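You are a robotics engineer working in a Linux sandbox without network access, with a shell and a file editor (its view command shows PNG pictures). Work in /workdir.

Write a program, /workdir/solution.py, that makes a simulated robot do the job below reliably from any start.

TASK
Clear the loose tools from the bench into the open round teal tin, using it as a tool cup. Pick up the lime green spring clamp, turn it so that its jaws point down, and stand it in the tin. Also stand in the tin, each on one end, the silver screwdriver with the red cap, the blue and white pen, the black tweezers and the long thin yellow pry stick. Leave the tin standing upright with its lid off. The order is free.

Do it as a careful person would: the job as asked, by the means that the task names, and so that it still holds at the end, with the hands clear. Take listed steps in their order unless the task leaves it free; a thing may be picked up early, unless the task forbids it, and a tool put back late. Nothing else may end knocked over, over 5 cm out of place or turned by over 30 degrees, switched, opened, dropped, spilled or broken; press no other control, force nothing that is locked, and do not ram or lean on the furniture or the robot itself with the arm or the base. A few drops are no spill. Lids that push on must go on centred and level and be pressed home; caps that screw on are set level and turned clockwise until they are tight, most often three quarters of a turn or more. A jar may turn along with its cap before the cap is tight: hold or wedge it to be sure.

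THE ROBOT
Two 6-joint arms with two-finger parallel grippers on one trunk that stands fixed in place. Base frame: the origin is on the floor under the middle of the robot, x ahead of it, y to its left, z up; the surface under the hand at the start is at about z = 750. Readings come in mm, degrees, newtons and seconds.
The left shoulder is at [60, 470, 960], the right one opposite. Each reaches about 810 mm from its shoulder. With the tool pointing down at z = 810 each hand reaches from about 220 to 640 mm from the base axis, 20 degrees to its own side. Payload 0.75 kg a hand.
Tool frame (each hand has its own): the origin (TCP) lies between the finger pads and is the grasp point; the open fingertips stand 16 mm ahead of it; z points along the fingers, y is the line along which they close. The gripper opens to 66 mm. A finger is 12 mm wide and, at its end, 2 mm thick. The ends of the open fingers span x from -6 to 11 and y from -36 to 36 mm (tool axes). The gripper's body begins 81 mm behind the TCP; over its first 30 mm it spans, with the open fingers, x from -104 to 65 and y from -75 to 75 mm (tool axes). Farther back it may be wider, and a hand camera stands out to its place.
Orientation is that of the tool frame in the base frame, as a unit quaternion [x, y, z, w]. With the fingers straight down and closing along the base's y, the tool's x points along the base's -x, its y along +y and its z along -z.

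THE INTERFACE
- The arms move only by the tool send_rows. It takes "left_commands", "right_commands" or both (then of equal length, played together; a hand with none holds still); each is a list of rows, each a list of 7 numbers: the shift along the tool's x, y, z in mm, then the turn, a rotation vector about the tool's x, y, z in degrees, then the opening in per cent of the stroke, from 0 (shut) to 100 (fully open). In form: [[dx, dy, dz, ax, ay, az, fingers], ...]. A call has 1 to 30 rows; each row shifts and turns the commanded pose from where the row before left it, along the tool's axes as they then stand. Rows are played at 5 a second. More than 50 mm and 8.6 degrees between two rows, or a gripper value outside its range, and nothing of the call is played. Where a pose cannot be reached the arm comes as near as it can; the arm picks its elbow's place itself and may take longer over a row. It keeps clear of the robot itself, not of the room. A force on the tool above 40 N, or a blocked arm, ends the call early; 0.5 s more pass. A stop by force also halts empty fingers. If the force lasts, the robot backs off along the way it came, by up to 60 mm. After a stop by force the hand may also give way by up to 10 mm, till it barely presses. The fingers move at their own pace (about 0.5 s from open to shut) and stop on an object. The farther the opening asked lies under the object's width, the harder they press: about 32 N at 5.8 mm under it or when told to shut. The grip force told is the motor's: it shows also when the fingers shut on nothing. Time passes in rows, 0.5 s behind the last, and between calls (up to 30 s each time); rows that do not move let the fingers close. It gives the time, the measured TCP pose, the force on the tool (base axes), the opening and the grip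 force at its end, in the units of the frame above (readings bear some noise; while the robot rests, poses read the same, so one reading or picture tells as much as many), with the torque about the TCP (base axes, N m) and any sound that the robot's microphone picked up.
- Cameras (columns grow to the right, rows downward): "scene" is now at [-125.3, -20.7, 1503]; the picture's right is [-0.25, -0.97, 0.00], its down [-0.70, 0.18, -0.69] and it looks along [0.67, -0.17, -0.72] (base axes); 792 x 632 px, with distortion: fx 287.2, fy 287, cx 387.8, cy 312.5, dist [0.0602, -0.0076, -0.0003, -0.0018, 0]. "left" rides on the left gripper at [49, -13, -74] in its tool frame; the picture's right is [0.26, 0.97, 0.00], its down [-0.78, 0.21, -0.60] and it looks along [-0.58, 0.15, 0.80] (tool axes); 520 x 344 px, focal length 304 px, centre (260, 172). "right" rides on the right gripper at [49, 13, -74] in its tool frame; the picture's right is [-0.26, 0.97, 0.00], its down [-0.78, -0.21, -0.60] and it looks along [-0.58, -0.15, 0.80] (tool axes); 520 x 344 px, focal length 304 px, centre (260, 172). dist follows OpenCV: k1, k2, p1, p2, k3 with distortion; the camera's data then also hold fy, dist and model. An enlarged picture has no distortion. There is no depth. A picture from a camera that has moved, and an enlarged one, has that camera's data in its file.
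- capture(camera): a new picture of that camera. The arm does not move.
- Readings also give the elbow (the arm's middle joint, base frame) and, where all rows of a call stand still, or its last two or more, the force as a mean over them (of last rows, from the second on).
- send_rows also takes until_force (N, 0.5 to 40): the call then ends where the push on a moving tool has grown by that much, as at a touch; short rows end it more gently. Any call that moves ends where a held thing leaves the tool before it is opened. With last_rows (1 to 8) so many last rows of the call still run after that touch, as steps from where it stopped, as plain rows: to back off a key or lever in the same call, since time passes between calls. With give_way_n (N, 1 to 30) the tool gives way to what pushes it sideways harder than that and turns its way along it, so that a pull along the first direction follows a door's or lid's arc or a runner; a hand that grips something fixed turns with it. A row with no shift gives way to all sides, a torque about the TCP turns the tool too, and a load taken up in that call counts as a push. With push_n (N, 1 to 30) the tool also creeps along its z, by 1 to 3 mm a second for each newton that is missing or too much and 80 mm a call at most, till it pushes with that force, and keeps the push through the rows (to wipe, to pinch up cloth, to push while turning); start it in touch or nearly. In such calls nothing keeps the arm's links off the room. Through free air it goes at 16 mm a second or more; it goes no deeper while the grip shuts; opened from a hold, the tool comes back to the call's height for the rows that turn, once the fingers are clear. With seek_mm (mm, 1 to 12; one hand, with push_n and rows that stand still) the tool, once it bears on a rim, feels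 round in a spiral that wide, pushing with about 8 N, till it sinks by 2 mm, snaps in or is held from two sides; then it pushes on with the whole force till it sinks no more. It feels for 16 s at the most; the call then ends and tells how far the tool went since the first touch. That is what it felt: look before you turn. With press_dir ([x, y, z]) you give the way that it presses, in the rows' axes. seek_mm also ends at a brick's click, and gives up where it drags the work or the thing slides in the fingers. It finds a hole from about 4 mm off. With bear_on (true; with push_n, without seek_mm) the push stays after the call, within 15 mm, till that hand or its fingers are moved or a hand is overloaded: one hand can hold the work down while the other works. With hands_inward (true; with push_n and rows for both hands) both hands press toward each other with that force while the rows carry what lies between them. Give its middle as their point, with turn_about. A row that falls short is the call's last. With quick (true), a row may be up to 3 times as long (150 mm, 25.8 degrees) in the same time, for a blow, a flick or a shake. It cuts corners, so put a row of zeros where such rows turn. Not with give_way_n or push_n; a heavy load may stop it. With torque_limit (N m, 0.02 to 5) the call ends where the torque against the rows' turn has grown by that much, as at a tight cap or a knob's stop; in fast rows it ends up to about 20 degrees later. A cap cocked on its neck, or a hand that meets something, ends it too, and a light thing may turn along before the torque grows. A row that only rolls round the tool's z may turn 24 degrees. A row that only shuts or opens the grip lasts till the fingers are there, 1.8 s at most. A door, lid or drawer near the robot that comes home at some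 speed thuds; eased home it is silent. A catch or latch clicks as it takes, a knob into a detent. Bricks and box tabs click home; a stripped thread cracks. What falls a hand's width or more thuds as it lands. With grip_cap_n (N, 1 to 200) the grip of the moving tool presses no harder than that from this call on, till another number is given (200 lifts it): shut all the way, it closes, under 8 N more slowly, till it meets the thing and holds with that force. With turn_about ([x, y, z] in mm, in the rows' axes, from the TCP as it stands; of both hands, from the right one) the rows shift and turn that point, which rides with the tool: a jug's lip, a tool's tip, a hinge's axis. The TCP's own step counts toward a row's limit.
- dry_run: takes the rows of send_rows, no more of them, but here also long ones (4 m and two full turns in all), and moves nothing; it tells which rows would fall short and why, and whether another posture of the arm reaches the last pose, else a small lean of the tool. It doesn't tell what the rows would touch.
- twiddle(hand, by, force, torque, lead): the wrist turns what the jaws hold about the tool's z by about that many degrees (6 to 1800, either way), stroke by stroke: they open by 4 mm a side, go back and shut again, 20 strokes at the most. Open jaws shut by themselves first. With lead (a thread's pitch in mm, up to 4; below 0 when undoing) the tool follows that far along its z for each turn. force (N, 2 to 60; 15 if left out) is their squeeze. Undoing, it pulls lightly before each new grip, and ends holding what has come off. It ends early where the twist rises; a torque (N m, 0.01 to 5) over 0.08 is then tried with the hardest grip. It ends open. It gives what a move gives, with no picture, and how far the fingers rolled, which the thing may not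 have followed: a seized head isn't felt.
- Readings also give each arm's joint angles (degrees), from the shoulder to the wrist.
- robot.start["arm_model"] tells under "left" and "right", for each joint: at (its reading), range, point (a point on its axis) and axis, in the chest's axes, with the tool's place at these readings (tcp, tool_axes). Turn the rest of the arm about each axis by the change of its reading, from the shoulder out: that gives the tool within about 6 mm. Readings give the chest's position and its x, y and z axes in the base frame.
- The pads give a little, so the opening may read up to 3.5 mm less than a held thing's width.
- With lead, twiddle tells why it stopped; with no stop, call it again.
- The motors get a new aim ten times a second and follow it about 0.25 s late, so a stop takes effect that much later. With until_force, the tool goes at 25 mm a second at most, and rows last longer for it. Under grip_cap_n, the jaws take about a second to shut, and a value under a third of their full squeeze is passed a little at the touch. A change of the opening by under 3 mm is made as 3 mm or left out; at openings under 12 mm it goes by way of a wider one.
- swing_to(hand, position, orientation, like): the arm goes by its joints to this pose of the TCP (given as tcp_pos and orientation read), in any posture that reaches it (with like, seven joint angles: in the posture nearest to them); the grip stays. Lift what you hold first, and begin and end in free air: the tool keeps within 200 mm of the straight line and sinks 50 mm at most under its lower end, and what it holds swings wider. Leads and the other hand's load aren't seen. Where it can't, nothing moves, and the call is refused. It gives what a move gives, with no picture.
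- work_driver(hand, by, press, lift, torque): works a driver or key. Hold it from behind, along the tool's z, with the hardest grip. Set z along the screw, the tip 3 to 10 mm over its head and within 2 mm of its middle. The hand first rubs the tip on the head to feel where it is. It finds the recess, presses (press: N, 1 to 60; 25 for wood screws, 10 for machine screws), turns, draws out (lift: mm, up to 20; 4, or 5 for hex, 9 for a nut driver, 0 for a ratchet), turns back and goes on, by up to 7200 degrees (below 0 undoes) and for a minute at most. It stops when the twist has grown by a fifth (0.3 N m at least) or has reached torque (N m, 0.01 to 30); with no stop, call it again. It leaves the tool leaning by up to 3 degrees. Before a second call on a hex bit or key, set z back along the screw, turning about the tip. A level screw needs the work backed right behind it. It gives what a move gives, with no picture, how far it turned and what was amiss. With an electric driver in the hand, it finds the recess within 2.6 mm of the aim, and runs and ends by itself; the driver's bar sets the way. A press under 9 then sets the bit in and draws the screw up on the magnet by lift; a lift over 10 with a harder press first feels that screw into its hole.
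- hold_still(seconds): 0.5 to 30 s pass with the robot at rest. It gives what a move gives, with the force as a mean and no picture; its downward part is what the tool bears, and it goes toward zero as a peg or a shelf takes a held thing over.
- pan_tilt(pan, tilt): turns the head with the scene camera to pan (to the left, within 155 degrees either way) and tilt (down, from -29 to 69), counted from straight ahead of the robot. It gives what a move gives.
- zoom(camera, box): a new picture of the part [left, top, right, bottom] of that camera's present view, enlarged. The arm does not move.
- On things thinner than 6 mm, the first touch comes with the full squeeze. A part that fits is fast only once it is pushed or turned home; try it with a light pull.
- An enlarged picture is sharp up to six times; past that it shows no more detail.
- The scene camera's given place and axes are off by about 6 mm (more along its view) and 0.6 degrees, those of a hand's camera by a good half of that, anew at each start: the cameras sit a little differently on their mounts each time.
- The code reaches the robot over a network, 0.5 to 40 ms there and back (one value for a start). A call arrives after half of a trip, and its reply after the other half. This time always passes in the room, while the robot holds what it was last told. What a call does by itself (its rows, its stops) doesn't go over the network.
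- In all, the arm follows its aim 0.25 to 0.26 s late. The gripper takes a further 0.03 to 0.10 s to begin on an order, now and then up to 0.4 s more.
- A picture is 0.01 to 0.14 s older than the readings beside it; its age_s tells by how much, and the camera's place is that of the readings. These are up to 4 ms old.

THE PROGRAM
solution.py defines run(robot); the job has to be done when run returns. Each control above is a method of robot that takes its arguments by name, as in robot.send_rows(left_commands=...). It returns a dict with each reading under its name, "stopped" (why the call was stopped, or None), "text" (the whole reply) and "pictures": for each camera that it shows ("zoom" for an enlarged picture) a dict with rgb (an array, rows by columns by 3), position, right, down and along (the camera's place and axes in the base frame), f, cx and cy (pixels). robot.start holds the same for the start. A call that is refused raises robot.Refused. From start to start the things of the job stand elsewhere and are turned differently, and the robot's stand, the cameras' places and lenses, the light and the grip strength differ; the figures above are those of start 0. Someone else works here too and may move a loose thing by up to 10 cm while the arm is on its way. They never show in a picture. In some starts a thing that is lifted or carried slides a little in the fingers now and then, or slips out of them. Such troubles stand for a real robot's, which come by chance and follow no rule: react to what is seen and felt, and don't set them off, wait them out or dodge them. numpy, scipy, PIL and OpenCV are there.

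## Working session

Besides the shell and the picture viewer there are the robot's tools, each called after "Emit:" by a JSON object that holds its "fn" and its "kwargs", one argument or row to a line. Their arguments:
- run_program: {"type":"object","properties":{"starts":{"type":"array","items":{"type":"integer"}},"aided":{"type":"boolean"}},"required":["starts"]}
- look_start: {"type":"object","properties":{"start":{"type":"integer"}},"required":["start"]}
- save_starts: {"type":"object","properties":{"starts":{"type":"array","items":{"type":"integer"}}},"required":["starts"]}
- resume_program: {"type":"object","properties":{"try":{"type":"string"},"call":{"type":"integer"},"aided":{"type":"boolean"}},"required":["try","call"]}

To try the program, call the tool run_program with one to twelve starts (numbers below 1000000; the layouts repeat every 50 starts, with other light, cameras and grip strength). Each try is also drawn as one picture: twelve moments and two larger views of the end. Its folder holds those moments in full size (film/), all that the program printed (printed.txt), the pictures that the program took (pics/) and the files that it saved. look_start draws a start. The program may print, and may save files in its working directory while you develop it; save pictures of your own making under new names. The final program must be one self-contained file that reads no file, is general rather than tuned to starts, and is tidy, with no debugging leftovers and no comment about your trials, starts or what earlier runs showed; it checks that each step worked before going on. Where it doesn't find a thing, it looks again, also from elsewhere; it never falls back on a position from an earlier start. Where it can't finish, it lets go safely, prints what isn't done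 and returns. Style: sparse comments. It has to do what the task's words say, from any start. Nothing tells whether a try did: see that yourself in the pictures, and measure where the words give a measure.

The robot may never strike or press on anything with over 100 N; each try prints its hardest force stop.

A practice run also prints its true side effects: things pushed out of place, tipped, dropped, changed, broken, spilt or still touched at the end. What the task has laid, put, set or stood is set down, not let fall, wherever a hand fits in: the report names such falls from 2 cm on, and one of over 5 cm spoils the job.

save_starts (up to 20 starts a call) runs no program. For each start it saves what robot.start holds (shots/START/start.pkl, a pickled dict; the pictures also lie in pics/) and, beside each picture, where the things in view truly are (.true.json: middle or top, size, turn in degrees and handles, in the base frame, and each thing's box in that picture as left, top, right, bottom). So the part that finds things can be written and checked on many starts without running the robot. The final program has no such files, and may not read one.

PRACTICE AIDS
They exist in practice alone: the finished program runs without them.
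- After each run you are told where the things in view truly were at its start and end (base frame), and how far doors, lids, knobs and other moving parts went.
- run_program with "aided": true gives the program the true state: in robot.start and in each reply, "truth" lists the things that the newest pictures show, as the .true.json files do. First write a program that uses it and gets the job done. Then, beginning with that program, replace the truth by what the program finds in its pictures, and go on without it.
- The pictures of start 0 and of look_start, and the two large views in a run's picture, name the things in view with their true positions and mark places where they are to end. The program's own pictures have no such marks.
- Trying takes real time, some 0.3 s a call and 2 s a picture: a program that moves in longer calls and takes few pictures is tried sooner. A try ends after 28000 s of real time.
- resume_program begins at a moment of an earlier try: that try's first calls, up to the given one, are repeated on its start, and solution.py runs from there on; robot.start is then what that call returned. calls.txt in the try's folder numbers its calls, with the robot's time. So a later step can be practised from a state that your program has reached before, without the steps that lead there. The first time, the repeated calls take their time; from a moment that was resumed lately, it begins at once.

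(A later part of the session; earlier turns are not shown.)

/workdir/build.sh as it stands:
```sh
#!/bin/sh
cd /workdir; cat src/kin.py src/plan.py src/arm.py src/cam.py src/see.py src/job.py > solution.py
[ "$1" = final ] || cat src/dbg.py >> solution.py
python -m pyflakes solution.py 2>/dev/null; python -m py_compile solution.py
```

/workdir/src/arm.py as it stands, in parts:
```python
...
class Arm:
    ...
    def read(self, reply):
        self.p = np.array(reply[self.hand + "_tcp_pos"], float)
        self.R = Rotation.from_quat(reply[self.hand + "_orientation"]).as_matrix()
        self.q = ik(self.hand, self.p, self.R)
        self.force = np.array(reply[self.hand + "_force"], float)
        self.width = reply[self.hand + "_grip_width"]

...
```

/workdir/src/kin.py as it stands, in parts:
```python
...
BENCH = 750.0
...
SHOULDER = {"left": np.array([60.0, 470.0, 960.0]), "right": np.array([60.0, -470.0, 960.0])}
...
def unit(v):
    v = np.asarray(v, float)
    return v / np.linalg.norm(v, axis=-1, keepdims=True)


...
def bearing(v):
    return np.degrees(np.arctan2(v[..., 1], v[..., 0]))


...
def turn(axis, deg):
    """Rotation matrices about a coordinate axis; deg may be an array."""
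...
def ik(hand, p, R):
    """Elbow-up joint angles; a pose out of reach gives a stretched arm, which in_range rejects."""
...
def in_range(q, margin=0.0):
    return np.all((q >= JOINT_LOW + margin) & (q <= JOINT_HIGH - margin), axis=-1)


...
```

```bash
cd /workdir && cat src/see.py
```

```text
# ---------------------------------------------------------------- seeing

# Stretches of each tool from its tail to its head: where the stretch ends, its colour, and there
# how far its two arms lie from the middle, their half width and their half height.
SHAPES = {
    "clamp": [(0, "lime", 15, 2.2, 5), (46, "lime", 4.3, 4, 5), (77, "lime", 2.7, 2.7, 5)],
    "open clamp": [(0, "lime", 4.2, 2.2, 5), (46, "lime", 4.5, 4, 5), (77, "lime", 9.7, 2.7, 5)],
    "screwdriver": [(0, "red", 0, 5.5, 5.5), (10, "red", 0, 5.5, 5.5), (10.1, "grey", 0, 3, 3), (45, "grey", 0, 3, 3),
                    (49, "grey", 0, 4.5, 4.5), (94, "grey", 0, 4.5, 4.5), (103, "grey", 0, 2, 2),
                    (103.1, "black", 0, 1, 1), (128, "black", 0, 1, 1)],
    "pen": [(0, "blue", 0, 3, 3), (4, "blue", 0, 5.5, 5.5), (38, "blue", 0, 5.5, 5.5), (97, "grey", 0, 4.7, 4.7),
            (126, "blue", 0, 4.7, 4.7), (136, "blue", 0, 1, 1)],
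    "tweezers": [(0, "black", 0, 1, 3.5), (16, "black", 0.8, 0.8, 4), (62, "black", 3.6, 0.8, 4.5), (112, "black", 4.4, 0.6, 1.2)],
    "stick": [(0, "yellow", 0, 2.5, 2.5), (114, "yellow", 0, 2.5, 2.5), (124, "yellow", 0, 0.8, 0.8)],
}


def outline(shape, step):
    """Stations along a shape, with one more beyond each end."""
    ends, colours, *sizes = zip(*SHAPES[shape])
    count = round(ends[-1] / step)
    along = np.concatenate([[-2], (np.arange(count) + 0.5) * ends[-1] / count, [ends[-1] + 2]])
    part = np.clip(np.searchsorted(ends, along), 0, len(ends) - 1)
    return along, np.array(colours)[part], *(np.interp(along, ends, size) for size in sizes)


def standing_out(view, shape, tail, axis, across, step, tin, on_wood):
    """For each pose and station: how well the tool stands out from both its sides, and whether that is in view."""
    along, colours, spread, half_width, half_height = outline(shape, step)
    middle = (tail[:, None] + along[:, None] * axis[:, None]).astype(np.float32)
    sight = view.position - (tail + along.mean() * axis)
    sideways = unit(np.cross(axis, sight))
    facing = (sideways * across).sum(-1, keepdims=True)
    flat, edgewise = np.abs(facing), np.sqrt(np.maximum(1 - facing**2, 0))
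    half = np.where(spread > 0, half_width * flat + half_height * edgewise, np.hypot(half_width * flat, half_height * edgewise))
    uv = view.project(middle)
    wide = view.project(middle + sideways[:, None]) - uv
    arm = view.project(middle + spread[:, None] * (np.sign(facing) * across)[:, None]) - uv if spread.any() else 0
    inner = arm + np.maximum(half - spread * flat, 0)[..., None] / 2 * wide
    outer = arm + (half + 1 + 0.3 * step)[..., None] * wide
    probes = uv + np.stack([inner, -inner, outer, -outer])
    a, b, left, right = view.colour_at(probes, colours)
    value = np.clip((a + b) / 2 - np.maximum(left, right), -0.2, 1)
    if view.change is not None:
        a, b, left, right = lookup(view.change, probes[..., 0] - 0.5, probes[..., 1] - 0.5)
        fresh = np.minimum(*(np.abs((a + b) / 2 - side).sum(-1) for side in (left, right))) - np.abs(left - right).sum(-1) / 4
        value = (value + np.clip(fresh / 1.2, 0, 1)) / 2
    if on_wood:
        value *= view.colour_at(uv + np.stack([outer + 2 * wide, -outer - 2 * wide]), "wood").mean(0)**2
    seen = view.seen_at(uv) * np.where(colours == "red", 2.5, 1)
    if tin is not None:
        seen *= over_rim(view, middle, tin) * np.linalg.norm(np.cross(axis, unit(sight)), axis=-1, keepdims=True)
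    return value, seen


def over_rim(view, points, tin):
    """Whether the camera sees points that are in or above the tin."""
    sight = view.position - points
    back = (TIN_RIM - points[..., 2]) / sight[..., 2]
    mouth = np.hypot(points[..., 0] + back * sight[..., 0] - tin[0], points[..., 1] + back * sight[..., 1] - tin[1])
    return np.where(back > 0, ramp(mouth, TIN_BORE, TIN_BORE - 2), 1)


def match(views, shape, poses, step, tin=None, on_wood=False):
    """About 0.8 where the views show the whole tool plainly, and below 0 where it is missing."""
    values = []
    for view in views:
        value, seen = standing_out(view, shape, *poses, step, tin, on_wood)
        beyond = (seen * np.maximum(value, 0))[:, [0, -1]].sum(1)
        values.append(((seen * (value - 0.15))[:, 1:-1].sum(1) - beyond) / (value.shape[1] - 2))
    return (np.mean(values, 0) + np.min(values, 0)) / 2


def clamp_match(views, tin):
    """A measure of how well a clamp in the tin explains the lime there; its arms hide too much for outlines."""
    along, _, spread, _, _ = (a[1:-1] for a in outline("clamp", 5.0))
    patches = []
    for view in views:
        zone = np.zeros_like(view.clear)
        cv2.fillConvexPoly(zone, cv2.convexHull(view.project(pillar(tin, 46, TIN_RIM + 24)).astype(np.int32)), 1)
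        v, u = np.nonzero(view.pixels_of("lime") * zone > 0.5)
        patches.append((np.c_[u, v] + 0.5)[RANDOM.permutation(len(u))[:60]])

    def measure(tail, axis, across):
        arms = tail[:, None, None] + along[:, None] * axis[:, None, None] + np.outer([-1, 1], spread)[..., None] * across[:, None, None]
        total = 0
        for view, pixels in zip(views, patches):
            uv = view.project(arms)
            seen = view.seen_at(uv) * over_rim(view, arms, tin)
            total = total + (seen * (view.colour_at(uv, "lime") - 0.8)).mean((1, 2))
            if len(pixels):
                first, span = uv[:, :, None, 0], uv[:, :, None, -1] - uv[:, :, None, 0]
                part = np.clip(((pixels - first) * span).sum(-1) / ((span**2).sum(-1) + 1), 0, 1)
                apart = np.linalg.norm(pixels - first - part[..., None] * span, axis=-1).min(1)
                apart *= np.linalg.norm(view.position - tin) / view.f[0]
                total = total + (1 / (1 + (apart / 7)**2)).mean(1)
        return total / len(views)

    return measure


def climb(score, seeds, spread, climbers=16, rounds=14, brood=30):
    """The best parameters found by random steps from the best seeds. Score takes them and a coarseness."""
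    values = np.concatenate([score(part, 7.0) for part in np.array_split(seeds, len(seeds) // 4000 + 1)])
    best = []
    for _ in range(min(climbers, len(seeds))):
        best.append(seeds[values.argmax()])
        values[(np.abs(seeds - best[-1]) <= spread).all(1)] = -np.inf
    best = np.array(best)
    for i in range(rounds):
        keep = max(2, round(climbers * 0.87**i))
        best = best[:keep]
        steps = RANDOM.standard_t(3, (len(best), brood * climbers // keep, len(spread))) * spread * 0.8**i
        steps *= RANDOM.random(steps.shape) < 0.7
        steps[:, 0] = 0
        tried = best[:, None] + steps
        values = score(tried.reshape(-1, len(spread)), 5.0 if i < rounds / 3 else 2.5).reshape(len(best), -1)
        best = tried[np.arange(len(best)), values.argmax(1)][np.argsort(-values.max(1))]
    return best[0], values.max()


def spots_of(view, colour, z, count):
    """Random places on the level z at which the picture shows thin things of a colour."""
    image = view.pixels_of(colour)
    if colour == "black":
        image = ramp(cv2.morphologyEx(image, cv2.MORPH_TOPHAT, np.ones((25, 25))), 0.4, 0.9)
    v, u = np.nonzero(image * view.clear > 0.5)
    chosen = RANDOM.permutation(len(u))[:count]
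    return view.on_level(np.c_[u[chosen], v[chosen]] + 0.5, z)


def lying_poses(name, params):
    axis = heading(params[:, 2])
    middle = np.c_[params[:, :2], np.full(len(params), BENCH + TOOLS[name]["height"] / 2)]
    return middle - axis * TOOLS[name]["length"] / 2, axis, np.cross(UP, axis)


def lying_near(views, tool, off, askew, on_wood=False):
    """The tool as seen near where it is thought to lie, and how well it matches."""
    thought, doubt = np.array([*tool.middle[:2], bearing(tool.axis)]), np.array([off, off, askew])

    def score(params, step):
        value = match(views, tool.name, lying_poses(tool.name, params), step, on_wood=on_wood)
        return value - 0.01 * (((params - thought) / doubt)**2).sum(1)

    found, value = climb(score, thought + 1.4 * doubt * RANDOM.normal(size=(3000, 3)), np.array([2.5, 2.5, 2.5]), 8)
    return Lying(tool.name, found, heading(found[2])), value


def lying_anywhere(view, name, allowed):
    """The best match for a tool among the allowed places, and how good it is."""
    length = TOOLS[name]["length"]
    key = SHAPES[name][0][1]
    spots = spots_of(view, key, BENCH + 4, 60000)
    spots = spots[allowed(spots)]
    if not len(spots):
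        return None, -1.0
    cells = np.unique(np.round(spots[:, :2] / 6), axis=0, return_index=True)[1]
    spots = spots[RANDOM.choice(cells, 16000)]
    angles = RANDOM.uniform(0, 360, len(spots))
    ends, colours = zip(*[part[:2] for part in SHAPES[name]])
    keyed = [s for s in range(1, length) if colours[np.searchsorted(ends, s)] == key]
    middles = spots + (length / 2 - RANDOM.choice(keyed, len(spots)))[:, None] * heading(angles)

    def score(params, step):
        return match([view], name, lying_poses(name, params), step, on_wood=True) - ~allowed(params)

    found, _ = climb(score, np.c_[middles[:, :2], angles], np.array([4.0, 4.0, 3.0]))
    tools = [lying_near([view], Lying(name, found, end * heading(found[2])), 5, 2, True) for end in (1, -1)]
    return max(tools, key=lambda pair: pair[1])


def upright_poses(name, end, foot, rise, across):
    across = unit(across - (across * rise).sum(-1, keepdims=True) * rise)
    return (foot + TOOLS[name]["length"] * rise, -rise, across) if end > 0 else (foot, rise, across)


def held_near(views, tool, reach, tin, off, askew):
    """The tool, held at reach above its foot, as seen near where it is thought to hang, and how well it matches."""
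    shape = "open clamp" if tool.name == "clamp" else tool.name
    doubt = np.array([off, off, 0.7 * off, *[reach * np.radians(askew)] * 2])

    def pose(params):
        rise = unit(reach * tool.rise + params[:, 3:] @ np.eye(2, 3))
        return tool.foot + params[:, :3] + reach * (tool.rise - rise), rise

    def score(params, step):
        poses = upright_poses(tool.name, tool.end, *pose(params), tool.across)
        return match(views, shape, poses, step, tin) - 0.02 * np.log1p((params / doubt)**2 / 2).sum(1)

    found, value = climb(score, doubt * RANDOM.standard_t(5, (16000, 5)), np.full(5, 3.0), rounds=16, brood=40)
    foot, rise = pose(found[None])
    return Upright(tool.name, tool.end, foot[0], rise[0], tool.across), value


def standing_near(views, tool, tin, off):
    """A tool in the tin as seen, its foot thought to be within about off of where it was, and how well it matches."""
    room = TIN_BORE - min(tool.spec["half_width"], 4)
    mouth = tool.foot + tool.rise * (TIN_RIM - tool.foot[2]) / tool.rise[2]
    thought = np.array([*(tool.foot - tin)[:2], tool.foot[2] - TIN_FLOOR, *(mouth - tin)[:2], bearing(tool.across) / 6])

    def pose(params):
        foot = np.append(tin[:2], TIN_FLOOR) + params[:, :3]
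        return foot, unit(np.append(tin[:2], TIN_RIM) + params[:, 3:5] @ np.eye(2, 3) - foot), heading(6 * params[:, 5])

    def score(params, step):
        radii = np.stack([np.hypot(params[:, 0], params[:, 1]), np.hypot(params[:, 3], params[:, 4])])
        cost = 0.01 * np.maximum(0, radii - room).sum(0) + 0.002 * np.abs(params[:, 2]) + 0.01 * np.maximum(0, -3 - params[:, 2])
        cost += 0.015 * np.log1p(((params - thought)[:, :2]**2).sum(1) / off**2) + 0.1 * np.maximum(0, params[:, 2] - 45)
        poses = upright_poses(tool.name, tool.end, *pose(params))
        return (lime(*poses) if lime else match(views, tool.name, poses, step, tin)) - cost

    lime = clamp_match(views, tin) if tool.name == "clamp" else None
    count = 6000
    near = thought + RANDOM.normal(size=(count // 3, 6)) * 3
    mouths = heading(RANDOM.uniform(0, 360, count)) * room * RANDOM.random((count, 1))**0.3
    far = np.c_[thought[:2] + RANDOM.normal(size=(count, 2)) * off, RANDOM.exponential(4, count), mouths[:, :2], RANDOM.uniform(0, 30, count)]
    found, value = climb(score, np.concatenate([near, far]), np.full(6, 2.5), rounds=16, brood=40)
    foot, rise, across = pose(found[None])
    return Upright(tool.name, tool.end, foot[0], rise[0], upright_poses(tool.name, 1, foot, rise, across)[2][0]), value


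def tin_match(view, centres, step, turns=None):
    """How well the picture shows an open tin at each of the places, the camera being turned by turns."""
    gap = 0.6 + 0.35 * step
    toward = bearing(view.position - centres)[:, None]
    ring = heading(toward + np.linspace(0, 360, round(120 / step), endpoint=False))
    far = heading(toward + np.linspace(95, 265, round(60 / step)))
    wall = heading(toward + np.repeat([-85, 85], round(24 / step)))
    base = heading(toward + np.linspace(-60, 60, round(24 / step)))
    levels = np.tile(np.linspace(BENCH + 8, TIN_RIM - 2, round(24 / step)), 2)[:, None]

    def read(colour, ways, radius, z):
        points = centres[:, None] + radius * ways + (z - BENCH) * UP
        if turns is not None:
            points = view.position + (points - view.position) @ turns
        uv = view.project(points)
        return view.colour_at(uv, colour), view.seen_at(uv)

    def edge(colour, ways, radius, z, contrast):
        (inside, seen), (outside, _) = (read(colour, ways, radius + way * gap, z) for way in (-1, 1))
        return (np.clip((inside - outside) / contrast, -0.3, 1) * seen).mean(1)

    rim = np.clip((read("black", ring, TIN_BORE - gap - 0.5, TIN_RIM)[0] - read("black", ring, TIN_BORE + 1, TIN_RIM)[0]) / 0.5, -0.3, 1)
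    teal = read("teal", ring, TIN_BORE - 4, TIN_RIM)[0].mean(1)
    outline = edge("dull", far, TIN_RADIUS, TIN_RIM, 0.9) + edge("dull", wall, TIN_RADIUS, levels, 0.6)
    bodiless = ramp(read("black", base, TIN_RADIUS, BENCH + 28)[0], 0.7, 0.3).mean(1)
    return (outline + 0.5 * edge("dull", base, TIN_RADIUS, BENCH, 0.4) + rim.mean(1) + 0.5 * teal - 1.5 * bodiless) / 4


def tin_near(views, seeds):
    """The tin's place, sought from the seeds, and how well it matches."""
    def score(xy, step):
        return np.mean([tin_match(view, xy @ np.eye(2, 3) + BENCH * UP, step) for view in views], 0)

    if not len(seeds):
        return None, -1.0
    seeds = seeds[RANDOM.integers(len(seeds), size=5000), :2] + RANDOM.normal(size=(5000, 2)) * 6
    found, value = climb(score, seeds, np.full(2, 3.0), 8, 12, 16)
    return np.append(found, BENCH), value


def find_lid(view):
    """The lid's place and how well it matches: a teal disc with wood around it."""
    ring = heading(np.arange(0, 360, 15.0))

    def score(xy, step):
        def share(colour, radius):
            uv = view.project((xy @ np.eye(2, 3) + LID_TOP * UP)[:, None] + radius * ring)
            return (view.colour_at(uv, colour) * view.seen_at(uv)).mean(1)

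        return (share("teal", 15) + share("teal", LID_RADIUS - 2) - share("teal", LID_RADIUS + 3) + share("wood", 46)) / 3

    spots = spots_of(view, "teal", LID_TOP, 4000)
    if not len(spots):
        return None, -1.0
    found, value = climb(score, spots[:, :2], np.full(2, 3.0), 8, 10, 16)
    return np.append(found, BENCH), value


def hide_tin(bench, view):
    view.hide(pillar(bench.tin, TIN_RADIUS + 3, TIN_RIM), 1)
    for tool in bench.standing.values():
        view.hide(box_corners(tool.points()[:, None], 7).reshape(-1, 3), 1)


def draw_charts(bench, view):
    """Whatever is not wood, nor a thing of the job, may be equipment as tall as the picture allows."""
    hide_tin(bench, view)
    if bench.lid is not None:
        view.hide(pillar(bench.lid, LID_RADIUS + 3, LID_TOP), 2)
    for tool in bench.lying.values():
        view.hide(np.concatenate([pillar(end, tool.spec["half_width"], BENCH + 10) for end in tool.points()[::8]]), 1)
    bare = np.maximum(view.pixels_of("wood"), 1 - view.clear)
    bare = cv2.morphologyEx(bare, cv2.MORPH_CLOSE, np.ones((2, 2)))
    cells = CHART_CORNER + CHART_CELL * np.stack(np.indices(CHART_SIZE), -1)
    uv = view.project(cells) - 0.5
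    wood = lookup(bare, uv[..., 0], uv[..., 1], cv2.BORDER_CONSTANT) > 0.5
    patches, _ = ndimage.label(ndimage.binary_opening(wood[..., 0], iterations=2))
    top = patches == np.bincount(patches[patches > 0]).argmax()
    behind_edge = np.cumsum(top, 0) > 3
    solid = np.logical_and.accumulate(~wood, 2) & behind_edge[..., None] & (cells[..., 2] <= BENCH + EQUIPMENT_HEIGHT)
    bench.room = CHART_CELL * ndimage.distance_transform_edt(wood[..., 0] & behind_edge)
    bench.headroom = CHART_CELL * ndimage.distance_transform_edt(~solid) - CHART_CELL / 2


def align_on_tin(view, tin):
    """Corrects the camera of a view so that it sees the tin where that stands; returns how well it matches."""
    look = unit(np.append(tin[:2], TIN_RIM) - view.position)
    side = unit(np.cross(look, UP))
    frame = np.array([side, np.cross(look, side), look])
    doubt = np.array([6.0, 6.0, 4.0, 4.0, 12.0])

    # The turn of the camera about its three axes, and its place: round the tin in height, and along its view.
    def camera(params):
        orbit = spin(params[:, 3:4] * side)
        shift = (orbit @ look) * (params[:, 4:] - distance) + distance * look
        return orbit @ spin(params[:, :3] * [1, 1, 2] @ frame), shift

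    def score(params, step):
        turns, shift = camera(params)
        return tin_match(view, tin - shift, step, turns) - 0.01 * ((params / doubt)**2).sum(1)

    distance = np.linalg.norm(np.append(tin[:2], TIN_RIM) - view.position)
    seeds = RANDOM.normal(size=(8000, 5)) * doubt * [1, 1, 0.3, 0.5, 0.5]
    found, value = climb(score, seeds, np.array([0.5, 0.5, 1.0, 2.0, 5.0]), 8, 16, 40)
    turns, shift = camera(found[None])
    view.axes, view.position = turns[0] @ view.axes, view.position + shift[0]
    return value
```

```bash
cd /workdir && cat src/job.py
```

```text
# ---------------------------------------------------------------- the job

class Setback(Exception):
    """A step did not work out; the job goes on from a fresh look at the bench."""


class Job:
    def __init__(self, robot):
        self.robot, self.bench = robot, Bench()
        self.arms = {hand: Arm(robot, hand) for hand in SIDE}
        self.scene = None
        self.misaim = {hand: np.zeros(3) for hand in SIDE}
        self.misses = dict.fromkeys(TOOLS, 0)
        self.unseen = set()
        self.taken = None

    def other(self, arm):
        return self.arms["left" if arm.hand == "right" else "right"]

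    def travel(self, arm, q, grasp=None):
        """Takes the arm to a posture, with the tool of that grasp or else with open fingers."""
        other = self.other(arm)
        for _ in range(3):
            width, load = (arm.width, grasp.load()) if grasp else (66, None)
            path = route(self.bench, arm.hand, arm.q, q, width, load, arm_balls(other.hand, other.q))
            arrived = arm.follow(path, None if grasp else 66)
            if grasp:
                self.check_hold(arm)
            if arrived:
                return
            arm.line(arm.p + 40 * UP, fresh=True)
        raise Setback("the arm is hindered")

    def park(self, arm):
        if np.abs(arm.q - PARK).max() > 5:
            self.travel(arm, PARK)

    def check_hold(self, arm):
        if arm.width < 1.0:
            self.taken = None
            raise Setback("it is not in the fingers")

    def photo(self, arm):
        view = View(self.robot.capture(camera=arm.hand)["pictures"][arm.hand])
        view.hide_fingers(arm)
        return view

    def look_ahead(self):
        self.scene = View(self.robot.capture(camera="scene")["pictures"]["scene"])

    def zoom(self, centre, half):
        uv = self.scene.project(box_corners(np.asarray(centre, float), np.asarray(half, float)))
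        low, high = uv.min(0), uv.max(0)
        size = np.clip(max((high - low) / self.scene.size), 1 / 7, 1) * self.scene.size
        corner = np.clip((low + high - size) / 2, 0, self.scene.size - size)
        reply = self.robot.zoom(camera="scene", box=[int(v) for v in (*corner, *(corner + size))])
        return View(reply["pictures"]["zoom"])

    def further_views(self):
        """Pictures of the outskirts of the work area, then from the hands, which see behind things."""
        for x, y in ((620, -420), (680, 60), (620, 520), (380, -480), (380, 560)):
            yield self.zoom((x, y, BENCH), (190, 250, 0))
        if self.bench.tin is None:
            return
        for hand, y in (("right", -230), ("right", 0), ("left", 120), ("left", 350)):
            arm = self.arms[hand]
            outward = unit([480, y, 0] - SHOULDER[hand] * [1, 1, 0])
            R = turn("z", bearing(outward) + 180) @ turn("x", 180) @ turn("y", -50)
            self.travel(arm, ik(hand, np.array([480, y, BENCH + 220]) - 60 * outward, R))
            view = self.photo(arm)
            self.park(arm)
            yield view

    def move_tin(self, place):
        for tool in self.bench.standing.values():
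            tool.foot = tool.foot + place - self.bench.tin
        self.bench.tin = place

    def find_tin(self, views):
        place, value = max((tin_near([view], spots_of(view, "teal", TIN_RIM, 4000)) for view in views), key=lambda f: f[1])
        if value > 0.4:
            self.move_tin(place)
        return value > 0.4

    def find_tools(self, views, names):
        free = ndimage.maximum_filter(self.bench.room, 11) > 20
        for name in names:
            finds = [lying_anywhere(view, name, lambda p: chart_value(free, p)) for view in views]
            tool, value = max(finds, key=lambda f: f[1])
            if value > (0.5 if name in self.bench.standing else 0.3):
                self.bench.lying[name] = tool
                self.bench.standing.pop(name, None)

    def survey(self):
        bench = self.bench
        self.look_ahead()
        views = [self.zoom((480, y, BENCH), (205, 260, 0)) for y in (-170, 280)]
        if not (self.find_tin(views) or any(self.find_tin([view]) for view in self.further_views())):
            return False
        for view in views:
            hide_tin(bench, view)
        lid, value = max(map(find_lid, views), key=lambda f: f[1])
        bench.lid, bench.lying = lid if value > 0.6 else None, {}
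        draw_charts(bench, self.scene)
        self.find_tools(views, [name for name in TOOLS if name not in bench.standing or name in self.unseen])
        further = self.further_views()
        while missing := [name for name in TOOLS if name not in bench.standing and name not in bench.lying]:
            view = next(further, None)
            if view is None:
                break
            hide_tin(bench, view)
            self.find_tools([view], missing)
        draw_charts(bench, self.scene)
        return True

    def pick(self, grasp, tool):
        """Lifts the tool; returns how far from its surveyed place the hand found it."""
        arm = self.arms[grasp.hand]
        p, R = grasp.pose(tool)
        self.travel(arm, ik(arm.hand, p + 50 * UP, R))
        seen, value = lying_near([self.photo(arm)], tool, 16, 6)
        if value < 0.18 or np.linalg.norm(grasp.pose(seen)[0] - p) > 45 or seen.axis @ tool.axis < 0.95:
            raise Setback("it is not where it was")
        for _ in range(3):
            p, R = grasp.pose(seen)
            arm.line(p + 22 * UP, R, step=10, opening=grasp.opening)
            arm.line(p + 14 * UP, R, step=5)
            seen, value = lying_near([self.photo(arm)], seen, 5, 2.5)
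            astray = np.linalg.norm((grasp.pose(seen)[0] - arm.p)[:2])
            if value < 0.15 or astray < 3:
                break
        if value < 0.15 or astray > 7:
            raise Setback("the hand is not over it")
        arm.feel(-UP, 26)
        arm.ease()
        # Closing in two stages centres the tool, and lets the fingertips settle on the bench beside it.
        arm.grip(max(14, grasp.opening - 0.5 * abs(grasp.skew) - 14), 2)
        arm.line(arm.p - 4 * UP, fresh=True)
        arm.ease()
        arm.grip(0, 4)
        self.taken = (grasp, arm.p, arm.R)
        arm.line(arm.p + 50 * UP, step=10, fresh=True)
        self.check_hold(arm)
        return seen.middle - tool.middle

    def lay(self, grasp, p, R):
        arm = self.arms[grasp.hand]
        self.travel(arm, ik(arm.hand, p + 45 * UP, R), grasp)
        arm.line(p + 12 * UP, R, step=10)
        arm.feel(-UP, 26)
        arm.ease()
        arm.grip(max(grasp.opening, arm.width + 16), 3)
        self.taken = None
        arm.line(arm.p + 50 * UP, step=12, fresh=True)

    def relay(self, grasp, tool, spot):
        shift = self.pick(grasp, tool)
        p, R = grasp_pose(spot, grasp.end, grasp.reach, grasp.tilt, 0, 0, 10)
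        self.lay(grasp, p + 0.6 * shift, R)

    def tin_zoom(self, tin):
        return self.zoom(tin + [10, 0, 135], (45, 60, 135))

    def watch(self, arm):
        """Looks at the tin and its contents with the head and with the free hand; returns both views."""
        bench = self.bench
        spot = bench.tin
        scene = self.tin_zoom(spot)
        if not self.find_tin([scene]):
            if not self.find_tin([self.zoom(spot + [0, 0, 30], (150, 150, 30))]):
                raise Setback("the tin is not in sight")
        if np.linalg.norm(bench.tin - spot) > 20:
            return None
        target = bench.tin + [0, 0, 92]
        for _ in range(3):
            q = watch_posture(bench, arm.hand, target + self.misaim[arm.hand])
            if q is None:
                break
            if np.abs(q - arm.q).max() > 3:
                self.travel(arm, q)
            side = self.photo(arm)
            position, axes = side.position, side.axes
            if align_on_tin(side, bench.tin) < 0.35:
                self.misaim[arm.hand] = RANDOM.normal(size=3) * 20
                continue
            misaim = position + axes @ side.axes.T @ (target - side.position) - target
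            change, self.misaim[arm.hand] = misaim - self.misaim[arm.hand], misaim
            if np.linalg.norm(np.cross(change, unit(target - position))) < 25:
                self.check_contents([scene, side])
                return [scene, side], spot
        raise Setback("the free hand does not see the tin")

    def check_contents(self, views):
        for name, tool in self.bench.standing.items():
            seen, value = standing_near(views, tool, self.bench.tin, 8)
            self.unseen.discard(name)
            if value > (0.6 if name == "clamp" else 0.07):
                self.bench.standing[name] = seen
            else:
                self.unseen.add(name)

    def waiting_pose(self, grasp):
        """The held tool upright beside the tin, higher than all that is in it."""
        azimuth = AZIMUTHS[azimuth_costs(self.bench, grasp).argmin()]
        R = grasp.upright(azimuth, np.array([10.0, 0, 0]))
        foot = self.bench.tin * [1, 1, 0] - 75 * heading(SIDE[grasp.hand] * azimuth) + (self.bench.top() + 26) * UP
        return ik(grasp.hand, foot - R @ grasp.foot, R)

    def measure_hold(self, grasp, earlier, spot, off, askew):
        """Corrects the grasp's idea of where the tool hangs, from both cameras."""
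        arm = self.arms[grasp.hand]
        self.check_hold(arm)
        views = [self.tin_zoom(spot).since(earlier[0]), self.photo(self.other(arm)).since(earlier[1])]
        tin, value = tin_near(views, self.bench.tin[None])
        if value < 0.3 or np.linalg.norm(tin - self.bench.tin) > 5:
            return False
        for wider in (1, 2.5):
            tool, value = held_near(views, grasp.hanging(arm.p, arm.R), grasp.reach, self.bench.tin, wider * off, wider * askew)
            if value > 0.12:
                grasp.foot, grasp.toward = arm.R.T @ (tool.foot - arm.p), -arm.R.T @ tool.rise
                return True
        return False

    def lower_in(self, grasp, earlier, spot, blocked):
        """One try at the floor of the tin; returns where the foot stopped, or None if it never set out."""
        arm, bench = self.arms[grasp.hand], self.bench
        high = bench.top() + 26

        def hold_at(z, step):
            p = floor + way * (z - TIN_FLOOR) / way[2] - R @ grasp.foot
            arm.line(p, R, step)
            return p

        floor, R, way = way_in(bench, grasp, blocked)
        hold_at(high, 20)
        if not self.measure_hold(grasp, earlier, spot, 12, 5):
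            return None
        floor, R, way = way_in(bench, grasp, blocked)
        arm.settle(hold_at(high, 12), R)
        hold_at(TIN_RIM + 24, 10)
        if self.measure_hold(grasp, earlier, spot, 3, 2):
            arm.settle(hold_at(TIN_RIM + 22, 8), R)
            hold_at(TIN_RIM + 8, 5)
            arm.feel(-way, (TIN_RIM + 16 - TIN_FLOOR) / way[2], 3.0)
            self.check_hold(arm)
            foot = arm.p + arm.R @ grasp.foot
            if foot[2] < TIN_FLOOR + min(10 + 3 * len(blocked), 16):
                return foot
            blocked.append(foot)
        arm.line(arm.p + way * (high - (arm.p + arm.R @ grasp.foot)[2]) / way[2], step=10, fresh=True)
        return None

    def stand(self, grasp, tool):
        arm, bench = self.arms[grasp.hand], self.bench
        self.pick(grasp, tool)
        blocked = []
        for _ in range(7):
            self.travel(arm, self.waiting_pose(grasp), grasp)
            watched = self.watch(self.other(arm))
            if watched and self.lower_in(grasp, *watched, blocked) is not None:
                break
        else:
            raise Setback("no way into the tin was found")
        bench.standing[tool.name] = grasp.hanging(arm.p, arm.R)
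        del bench.lying[tool.name]
        arm.ease(0.2)
        arm.grip(40 if tool.name == "clamp" else arm.width + 18, 4)
        self.taken = None
        arm.line(arm.p - 30 * arm.R[:, 2] + 25 * UP, step=8, fresh=True)
        arm.line(arm.p - 45 * arm.R[:, 2] + 30 * UP)
        self.watch(self.other(arm))

    def next_step(self, name):
        """Stands the tool in the tin, or else moves it, or one that a fuller tin would hem in, to a better place."""
        bench, tool, misses = self.bench, self.bench.lying[name], self.misses[name]
        for later in bench.lying.values():
            if name != "clamp" and later is not tool and not self.misses[later.name] and hemmed_in(bench, later):
                cost, grasp, spot = best_relay(bench, later, True)
                if grasp:
                    return later.name, lambda: self.relay(grasp, later, spot)
        for spare in (8, 1):
            final = best_final(bench, tool, misses=misses, spare=spare)
            cost, grasp, spot = (np.inf, None, None) if final and final.cost < 3.5 else best_relay(bench, tool, misses=misses, spare=spare)
            if final and final.cost < cost + 2:
                return name, lambda: self.stand(final, tool)
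            if grasp:
                return name, lambda: self.relay(grasp, tool, spot)
        return name, None

    def clear_hands(self):
        """Lays a tool still in hand back where it was taken, and parks both arms."""
        if self.taken:
            self.park(self.other(self.arms[self.taken[0].hand]))
            try:
                self.lay(*self.taken)
            except Setback:
                pass
        for arm in sorted(self.arms.values(), key=lambda a: -SIDE[a.hand] * a.p[1]):
            if arm.p[2] < BENCH + 40:
                arm.line(arm.p + 40 * UP, step=10, fresh=True)
            self.park(arm)

    def run(self):
        for arm in self.arms.values():
            arm.follow(joint_path(arm.hand, [arm.q, PARK]), 66)
        self.robot.pan_tilt(pan=5, tilt=50)
        for _ in range(30):
            if not self.survey():
                print("The tin is not to be seen standing on the bench.")
                break
            to_do = [name for name in TOOLS if name in self.bench.lying and self.misses[name] < 6]
            if not to_do:
                break
            name, step = self.next_step(min(to_do, key=lambda n: self.misses[n] // 3))
            try:
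                if step is None:
                    raise Setback("no hand can get at it")
                step()
            except Setback as setback:
                self.misses[name] += 1
                print(f"{name}: {setback}")
            self.clear_hands()

    def report(self):
        for name in TOOLS:
            if name not in self.bench.standing:
                print(f"Not done: the {name} is not in the tin.")
            elif name in self.unseen:
                print(f"The {name} was stood in the tin, but could not be seen there afterwards.")


def run(robot):
    job = Job(robot)
    try:
        job.run()
    except (Setback, robot.Refused) as trouble:
        print(f"Stopped: {trouble}")
    job.report()
```

```bash
cd /workdir && python - <<'E'
import re
s=open('src/job.py').read()
s=s.replace('@ turn("x", 180) @ turn("y", -50)','@ turn("x", 180) @ turn("y", 8)')
s=s.replace('''        if self.bench.tin is None:
            return
        for hand, y''','''        if self.bench.room is None:
            return
        for hand, y''')
open('src/job.py','w').write(s)
E
./build.sh; cat tv.py | head -40; python - <<'E'
import sys; sys.path.insert(0,'/workdir')
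exec(open('/workdir/src/kin.py').read())
for hand,y in (("right", -230), ("right", 0), ("left", 120), ("left", 350)):
    outward = unit([480, y, 0] - SHOULDER[hand] * [1, 1, 0])
    R = turn("z", bearing(outward) + 180) @ turn("x", 180) @ turn("y", 8)
    q=ik(hand, np.array([480, y, BENCH + 220]) - 60 * outward, R)
    print(hand,y,q.round(),in_range(q))
E
```

```text
import sys,time; from ds import *
exec(''.join(open(f'src/{n}.py').read() for n in ('kin','plan','cam','see')))
exec(open('src/proto.py').read().split('PARK =')[0])
np.set_printoptions(precision=1,suppress=True,linewidth=200)
def view_of(m):
    p=load_pic(m['file']); v=View(p); v.rgb=p['rgb'].copy(); return v
def draw(v,pts,col=(255,0,255),r=1):
    for u in v.project(pts).reshape(-1,2):
        if np.isfinite(u).all() and abs(u).max()<5000: cv2.circle(v.rgb,(int(u[0]*16-8),int(u[1]*16-8)),int(r*16),col,-1,cv2.LINE_AA,4)
def draw_tin(v,tin): draw(v,pillar(tin,30,TIN_RIM),(0,255,255))
def sheet(ims,cols,w,h):
    ims=[cv2.resize(a,(w,h),interpolation=cv2.INTER_AREA) for a in ims]
    while len(ims)%cols: ims.append(np.zeros((h,w,3),np.uint8))
    Image.fromarray(np.vstack([np.hstack(ims[i:i+cols]) for i in range(0,len(ims),cols)])).save('v/a.png')
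right -230 [30. 19. 81.  0. 87. -0.] True
right 0 [ 48.  59.  12.   0. 117.   0.] False
left 120 [40. 33. 59. -0. 96. -0.] True
left 350 [16. 11. 94. -0. 83.  0.] True
```

```bash
cd /workdir && sed -i 's/(("right", -230), ("right", 0), ("left", 120), ("left", 350))/(("right", -300), ("right", -100), ("left", 100), ("left", 350))/' src/job.py && ./build.sh
```

```text
(no output)
```

Emit:
{"fn": "run_program", "kwargs": {
  "starts": [0],
  "aided": true
}}

```text
start 0: the program ran to its end; ended at 381 s after 348 calls; force stops 0; side effects: none; picture: runs/010_start0/film.png
truly, at the start (base frame, mm): lime spring clamp middle [387.0, -146.0, 755.0], turned -147.0 degrees; teal tin top [517.0, -12.0, 754.0], turned -152.0 degrees; red capped screwdriver middle [421.0, 94.0, 755.0], turned -155.0 degrees; blue pen middle [472.0, -287.0, 755.0], turned -130.0 degrees; black tweezers middle [604.0, 138.0, 754.0], turned 91.0 degrees; yellow pry stick middle [416.0, 229.0, 752.0], turned -47.0 degrees; clamp arm middle [378.0, -133.0, 755.0], turned to -0.0 degrees (shut 0.0, open 28.0); teal tin lid middle [550.0, 280.0, 755.0], turned -90.0 degrees; teal tin middle [517.0, -12.0, 781.0], turned -152.0 degrees; black tweezers leg middle [608.0, 138.0, 754.0], turned to -0.0 degrees (shut 0.0, open 4.0); heating plate switch middle [663.0, 210.0, 782.0], turned to -9.0 degrees (shut -9.0, open 9.0); heat dial middle [653.0, 64.0, 779.0], turned to 0.0 degrees (shut 0.0, open 180.0); shielded earpiece speaker middle [647.0, 280.0, 754.0], turned -88.0 degrees; clear mixed flex bag middle [673.0, 282.0, 754.0]; slim earpiece speaker middle [675.0, 281.0, 753.0], turned -91.0 degrees; glue brush middle [620.0, -162.0, 754.0], turned -90.0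 degrees
truly, at the end (base frame, mm): lime spring clamp middle [512.0, 5.0, 792.0], turned 78.0 degrees; teal tin top [517.0, -9.0, 754.0], turned -149.0 degrees; red capped screwdriver middle [538.0, -14.0, 813.0], turned 39.0 degrees; blue pen middle [507.0, -27.0, 810.0], turned 94.0 degrees; black tweezers middle [529.0, -8.0, 798.0], turned 16.0 degrees; yellow pry stick middle [521.0, -28.0, 805.0], turned -35.0 degrees; small glue cap middle [425.0, 579.0, 751.0], turned -90.0 degrees; squeezed glue tube middle [498.0, 544.0, 757.0], turned -90.0 degrees; pink pick middle [592.0, 570.0, 761.0], turned -28.0 degrees; right white box middle [592.0, 582.0, 778.0], turned -93.0 degrees; large foam tray middle [521.0, 699.0, 761.0], turned -95.0 degrees; white tablet frame middle [511.0, 703.0, 753.0], turned -96.0 degrees; removed phone display middle [624.0, 619.0, 807.0], turned -128.0 degrees; purple pick case middle [612.0, 558.0, 758.0], turned -93.0 degrees; teal tin lid middle [550.0, 280.0, 755.0], turned -90.0 degrees; blue test board middle [623.0, 444.0, 757.0], turned -44.0 degrees
truly, parts that move: clamp arm turns from 0 (shut) to 28 (open) degrees: -0 at the start, -0 to 28 on the way, -0 at the end; black tweezers leg turns from 0 (shut) to 4 (open) degrees: -0 at the start, -0 to 3.9 on the way, -0 at the end; heating plate switch turns from -9 (shut) to 9 (open) degrees: -9 at the start, -9 to -9 on the way, -9 at the end; heat dial turns from 0 (shut) to 180 (open) degrees: 0 at the start, 0 to 0 on the way, 0 at the end; curing button slides from 0 (shut) to 2 (open) mm: -0 at the start, -0 to -0 on the way, -0 at the end; red capped screwdriver swivel turns from 0 (shut) to 360 (open) degrees: -0 at the start, -0 to 6.3 on the way, 6.3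 at the end; test button slides from 0 (shut) to 2 (open) mm: -0 at the start, -0 to -0 on the way, -0 at the end; cleaner lid turns from 0 (shut) to 105 (open) degrees: -0 at the start, -0 to -0 on the way, -0 at the end
```

```bash
cd /workdir && cat runs/010_start0/log.txt; cat runs/010_start0/printed.txt
```

```text
  6 SURVEY t=8 tin 0.87, tin 0.24, lid 0.38, lid 0.98, cla 0.83, cla -1.00, twe 0.51, twe 0.85, sti -0.08, sti 0.83, scr 0.81, scr 0.82, pen 0.84, pen 0.11 tin [521.8 -13.1 750.0] cla[385.3 -143.7 31.5] twe[608.3 138.0 91.8] sti[418.0 228.3 133.5] scr[418.5 90.2 25.9] pen[479.5 -291.5 -130.4]
  6 PICK clamp right [1.0 66.0 17.0 0.0 0.0 2.2]
  9   near 0.70 [-5.0 5.7] -1.72
 12   near 0.54 [0.7 -2.9] -0.38
 15   near 0.57 [0.2 0.3] 0.17
 23   felt True [-1.0 0.1 -14.7] force [-5.4 -4.3 13.2]
 29   lifted 13.10 grip z 1.18
 33   align 0.93 tin 0.85 [521.3 -12.9] [-0.6 0.6 2.1] [-2.1 7.5 2.1]
 33   way [1.1 2.8] lean 0@0 az 68
 36   held 0.44 [1.5 4.3 -0.8] 1.0 deg tin 0.81
 36   way [1.1 2.8] lean 0@0 az 68
 41   held 0.40 [-0.8 -0.9 2.6] 1.1 deg tin 0.78
 63   felt True [0.2 0.7 -59.9] force [-11.0 -8.4 9.9]
 63   DOWN [0.7 5.7 8.7]
 69   align 0.74 tin 0.68 [521.8 -9.1] [1.1 -1.0 0.4] [-0.3 1.1 4.5]
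 69     in clamp 0.93 [1.3 2.0 8.2] lean 14@87
 74 SURVEY t=85 tin 0.71, tin 0.24, lid 0.38, lid 0.98, twe 0.51, twe 0.85, sti -0.08, sti 0.83, scr 0.82, scr 0.82, pen 0.84, pen 0.11 tin [521.9 -9.2 750.0] twe[609.9 138.3 93.4] sti[417.9 228.4 133.5] scr[418.5 90.3 25.8] pen[480.0 -290.9 -130.2]
 74 PICK tweezers left [-1.0 86.0 33.0 6.0 12.0 3.1]
 76   near 0.74 [-2.9 3.7] -2.46
 79   near 0.56 [-0.8 -0.1] 0.59
 86   felt True [0.4 0.6 -14.6] force [-18.2 6.7 7.9]
 92   lifted 2.80 grip z -2.75
 96   align 0.79 tin 0.70 [521.9 -9.0] [-2.3 -1.2 1.2] [-2.1 -7.5 7.2]
 96     in clamp 0.98 [3.4 1.4 4.6] lean 14@82
 96   way [-17.5 -2.5] lean 10@0 az -75
 99   held 0.59 [1.1 -1.3 -13.0] 2.0 deg tin 0.73
 99   way [-5.0 -12.5] lean 10@0 az -75
106   held 0.59 [1.1 0.3 -1.2] 1.0 deg tin 0.71
133   felt True [-11.0 -0.4 -67.2] force [-0.2 2.3 7.4]
133   DOWN [-4.1 -14.0 -1.5]
140   align 0.73 tin 0.68 [521.7 -9.3] [-3.3 -1.2 1.4] [-1.0 -3.9 10.9]
140     in clamp 0.93 [1.0 3.1 4.1] lean 15@71
140     in tweezers 0.21 [-5.0 -3.5 -1.0] lean 28@11
145 SURVEY t=159 tin 0.68, tin 0.23, lid 0.38, lid 0.97, sti -0.00, sti 0.83, scr 0.81, scr 0.82, pen 0.84, pen 0.11 tin [522.0 -9.2 750.0] sti[417.6 228.4 133.5] scr[418.5 90.3 25.8] pen[480.0 -290.9 -130.3]
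145 PICK stick left [1.0 107.0 19.0 0.0 0.0 0.2]
147   near 0.38 [-1.0 -3.3] -1.72
150   near 0.37 [0.4 -0.4] -0.03
158   felt True [-0.4 1.4 -15.1] force [-14.7 12.4 9.4]
164   lifted 3.50 grip z -1.27
168   align 0.74 tin 0.68 [521.7 -9.3] [-3.5 -0.8 0.9] [-0.8 -2.8 11.9]
168     in clamp 0.94 [-0.4 2.3 4.8] lean 15@69
168     in tweezers 0.23 [-6.3 -3.6 -1.2] lean 29@11
168   way [-17.5 -5.0] lean 10@0 az -72
171   held 0.62 [4.0 -2.5 2.1] 2.0 deg tin 0.69
171   way [-17.5 -5.0] lean 10@0 az -71
175   held 0.57 [-0.0 -0.5 0.1] 0.2 deg tin 0.66
204   felt True [-10.9 0.0 -66.7] force [-2.0 1.4 8.2]
204   DOWN [-14.6 -5.6 1.2]
210   align 0.65 tin 0.64 [521.0 -9.7] [-3.2 -1.5 1.9] [-1.3 -4.9 10.2]
210     in clamp 0.91 [-4.4 6.4 3.4] lean 15@51
210     in tweezers 0.31 [-13.4 -2.5 0.5] lean 32@9
210     in stick 0.40 [-25.0 0.8 3.4] lean 37@-25
215 SURVEY t=234 tin 0.63, tin 0.24, lid 0.38, lid 0.98, scr 0.82, scr 0.82, pen 0.84, pen 0.11 tin [522.2 -9.2 750.0] scr[418.5 90.2 25.8] pen[480.0 -290.9 -130.3]
215 PICK screwdriver left [1.0 107.0 19.0 0.0 0.0 0.2]
217   near 0.61 [-4.5 -3.1] -1.70
220   near 0.51 [-1.0 -1.0] -0.51
228   felt True [-0.2 0.8 -14.6] force [-7.6 12.5 10.2]
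234   lifted 5.10 grip z -0.27
238   align 0.66 tin 0.63 [521.1 -9.5] [-3.3 -0.9 1.2] [-1.0 -3.7 10.9]
238     in clamp 0.92 [-5.2 8.6 3.7] lean 12@41
238     in tweezers 0.32 [-16.5 -3.3 1.5] lean 35@9
238     in stick 0.41 [-25.0 0.8 3.9] lean 37@-26
238   way [7.5 -15.0] lean 10@45 az -71
241   held 0.35 [5.1 0.6 6.4] 0.8 deg tin 0.63
241   way [7.5 -15.0] lean 10@45 az -71
245   held 0.39 [-0.1 -0.7 1.5] 0.2 deg tin 0.61
270   felt True [-7.0 -7.7 -61.0] force [-7.4 7.5 8.9]
270   DOWN [6.8 -14.8 6.4]
276   align 0.62 tin 0.60 [522.1 -9.1] [-3.2 -2.2 2.4] [-1.5 -5.4 10.6]
276     in clamp 0.95 [-4.9 14.6 1.5] lean 9@-10
276     in tweezers 0.38 [-18.3 -5.5 0.3] lean 33@13
276     in stick 0.36 [-24.7 1.6 5.3] lean 35@-36
276     in screwdriver 0.18 [11.5 -16.7 7.6] lean 12@47
281 SURVEY t=309 tin 0.60, tin 0.25, lid 0.38, lid 0.98, pen 0.84, pen 0.12 tin [521.8 -9.4 750.0] pen[480.0 -290.9 -130.2]
281 PICK pen right [1.0 116.0 19.0 0.0 12.0 0.6]
283   near 0.41 [-10.4 9.6] -1.79
286   near 0.33 [-2.2 -1.8] -0.04
289   near 0.35 [-0.4 -0.3] -0.04
297   felt True [0.7 -0.6 -15.5] force [-23.8 -14.6 11.5]
303   lifted 9.20 grip z -1.77
307   align 0.66 tin 0.60 [521.5 -9.5] [0.8 0.0 1.3] [-0.7 2.2 5.0]
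307     in clamp 0.84 [-2.3 6.6 5.4] lean 10@57
307     in tweezers 0.24 [1.5 -5.5 0.6] lean 8@69
307     in stick 0.42 [-25.0 -0.6 2.3] lean 34@-34
307     in screwdriver 0.09 [7.6 -17.0 8.6] lean 13@43
307   way [-17.5 7.5] lean 10@-60 az 70
310   held 0.33 [0.4 6.4 0.3] 2.4 deg tin 0.57
310   way [-17.5 7.5] lean 10@-60 az 71
314   held 0.49 [-0.1 2.0 0.3] 0.7 deg tin 0.53
337   felt True [-4.8 10.4 -64.1] force [-12.7 -9.5 8.7]
337   DOWN [-17.5 7.5 2.0]
343   align 0.63 tin 0.55 [521.5 -9.2] [0.8 0.4 1.6] [0.0 -0.1 4.5]
343     in clamp 0.89 [-0.9 3.4 6.1] lean 13@70
343     in tweezers 0.29 [1.8 -5.1 2.6] lean 8@67
343     in stick 0.31 [-23.6 -0.6 1.5] lean 34@-35
343     in screwdriver 0.14 [7.9 -17.4 8.1] lean 14@43
343     in pen 0.42 [-12.7 20.4 3.8] lean 35@-86
348 SURVEY t=381 tin 0.54, tin 0.24, lid 0.38, lid 0.97 tin [521.9 -9.4 750.0]
348 END t=381
```

View /workdir/runs/010_start0/film.png

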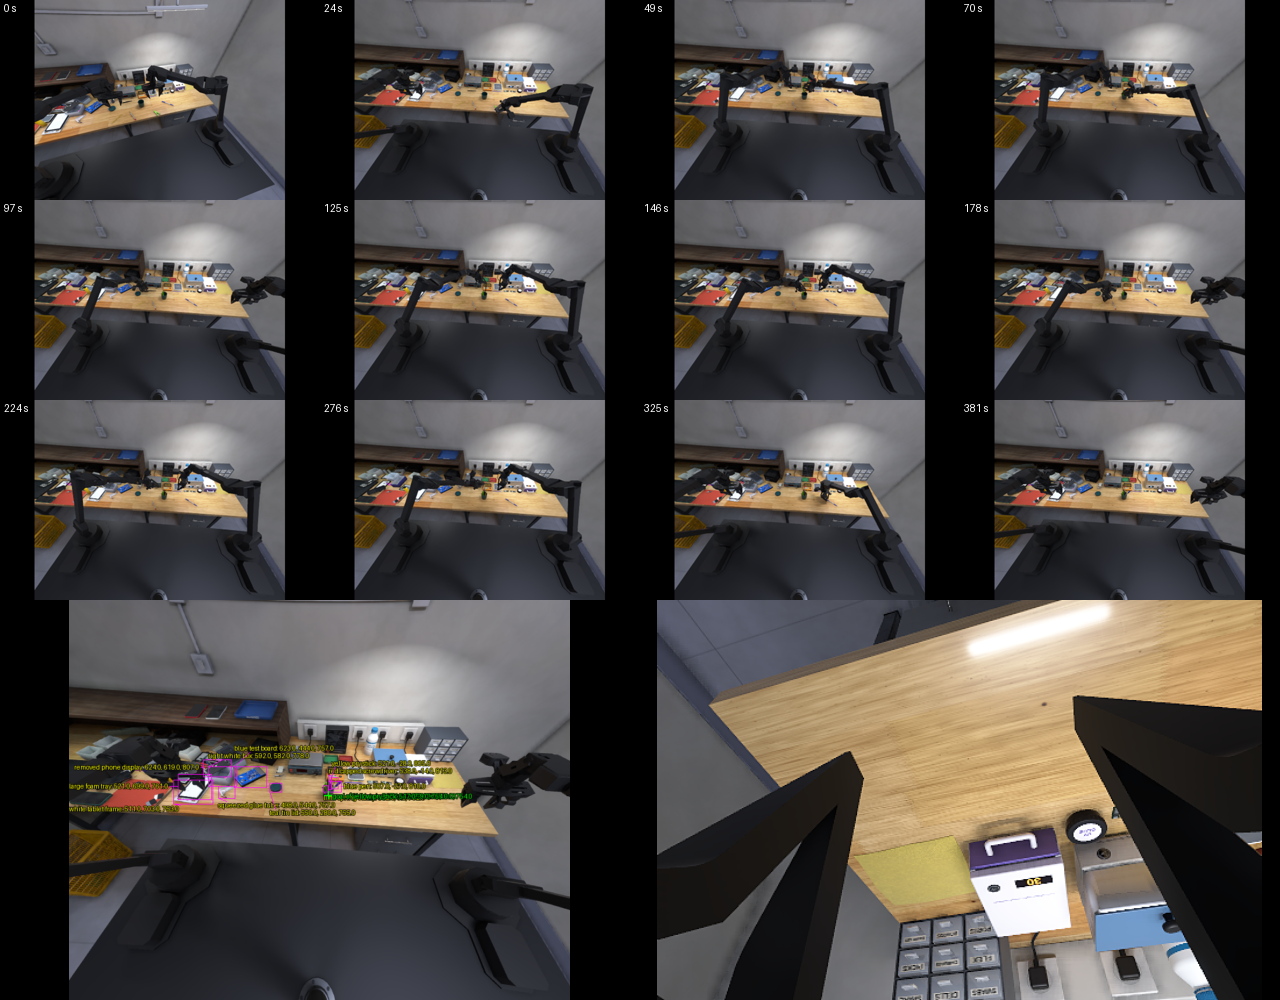

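```bash
cd /workdir && ls runs/010_start0/pics | grep png | tail -14; cat mont.py; tail -5 runs/010_start0/calls.txt | cut -c1-200
```

```text
316_right.png
319_right.png
322_right.png
339_zoom.png
341_left.png
343_zoom.png
344_left.png
348_zoom.png
349_left.png
378_zoom.png
379_left.png
382_scene.png
383_zoom.png
384_zoom.png
import sys
from PIL import Image
out=sys.argv[1]; cols=int(sys.argv[2]); w=int(sys.argv[3]); fs=sys.argv[4:]
ims=[Image.open(f).convert('RGB') for f in fs]
ims=[i.resize((w,int(i.height*w/i.width)),Image.LANCZOS) for i in ims]
h=max(i.height for i in ims)
W=Image.new('RGB',(cols*w,h*((len(ims)+cols-1)//cols)))
from PIL import ImageDraw
for k,i in enumerate(ims):
    ImageDraw.Draw(i).text((3,3),'/'.join(fs[k].split('/')[-3::2]),fill=(255,255,0))
    W.paste(i,((k%cols)*w,(k//cols)*h))
W.save(out)
344 377.0 s send_rows
345 380.9 s send_rows
346 380.9 s capture
347 381.1 s zoom
348 381.1 s zoom
```

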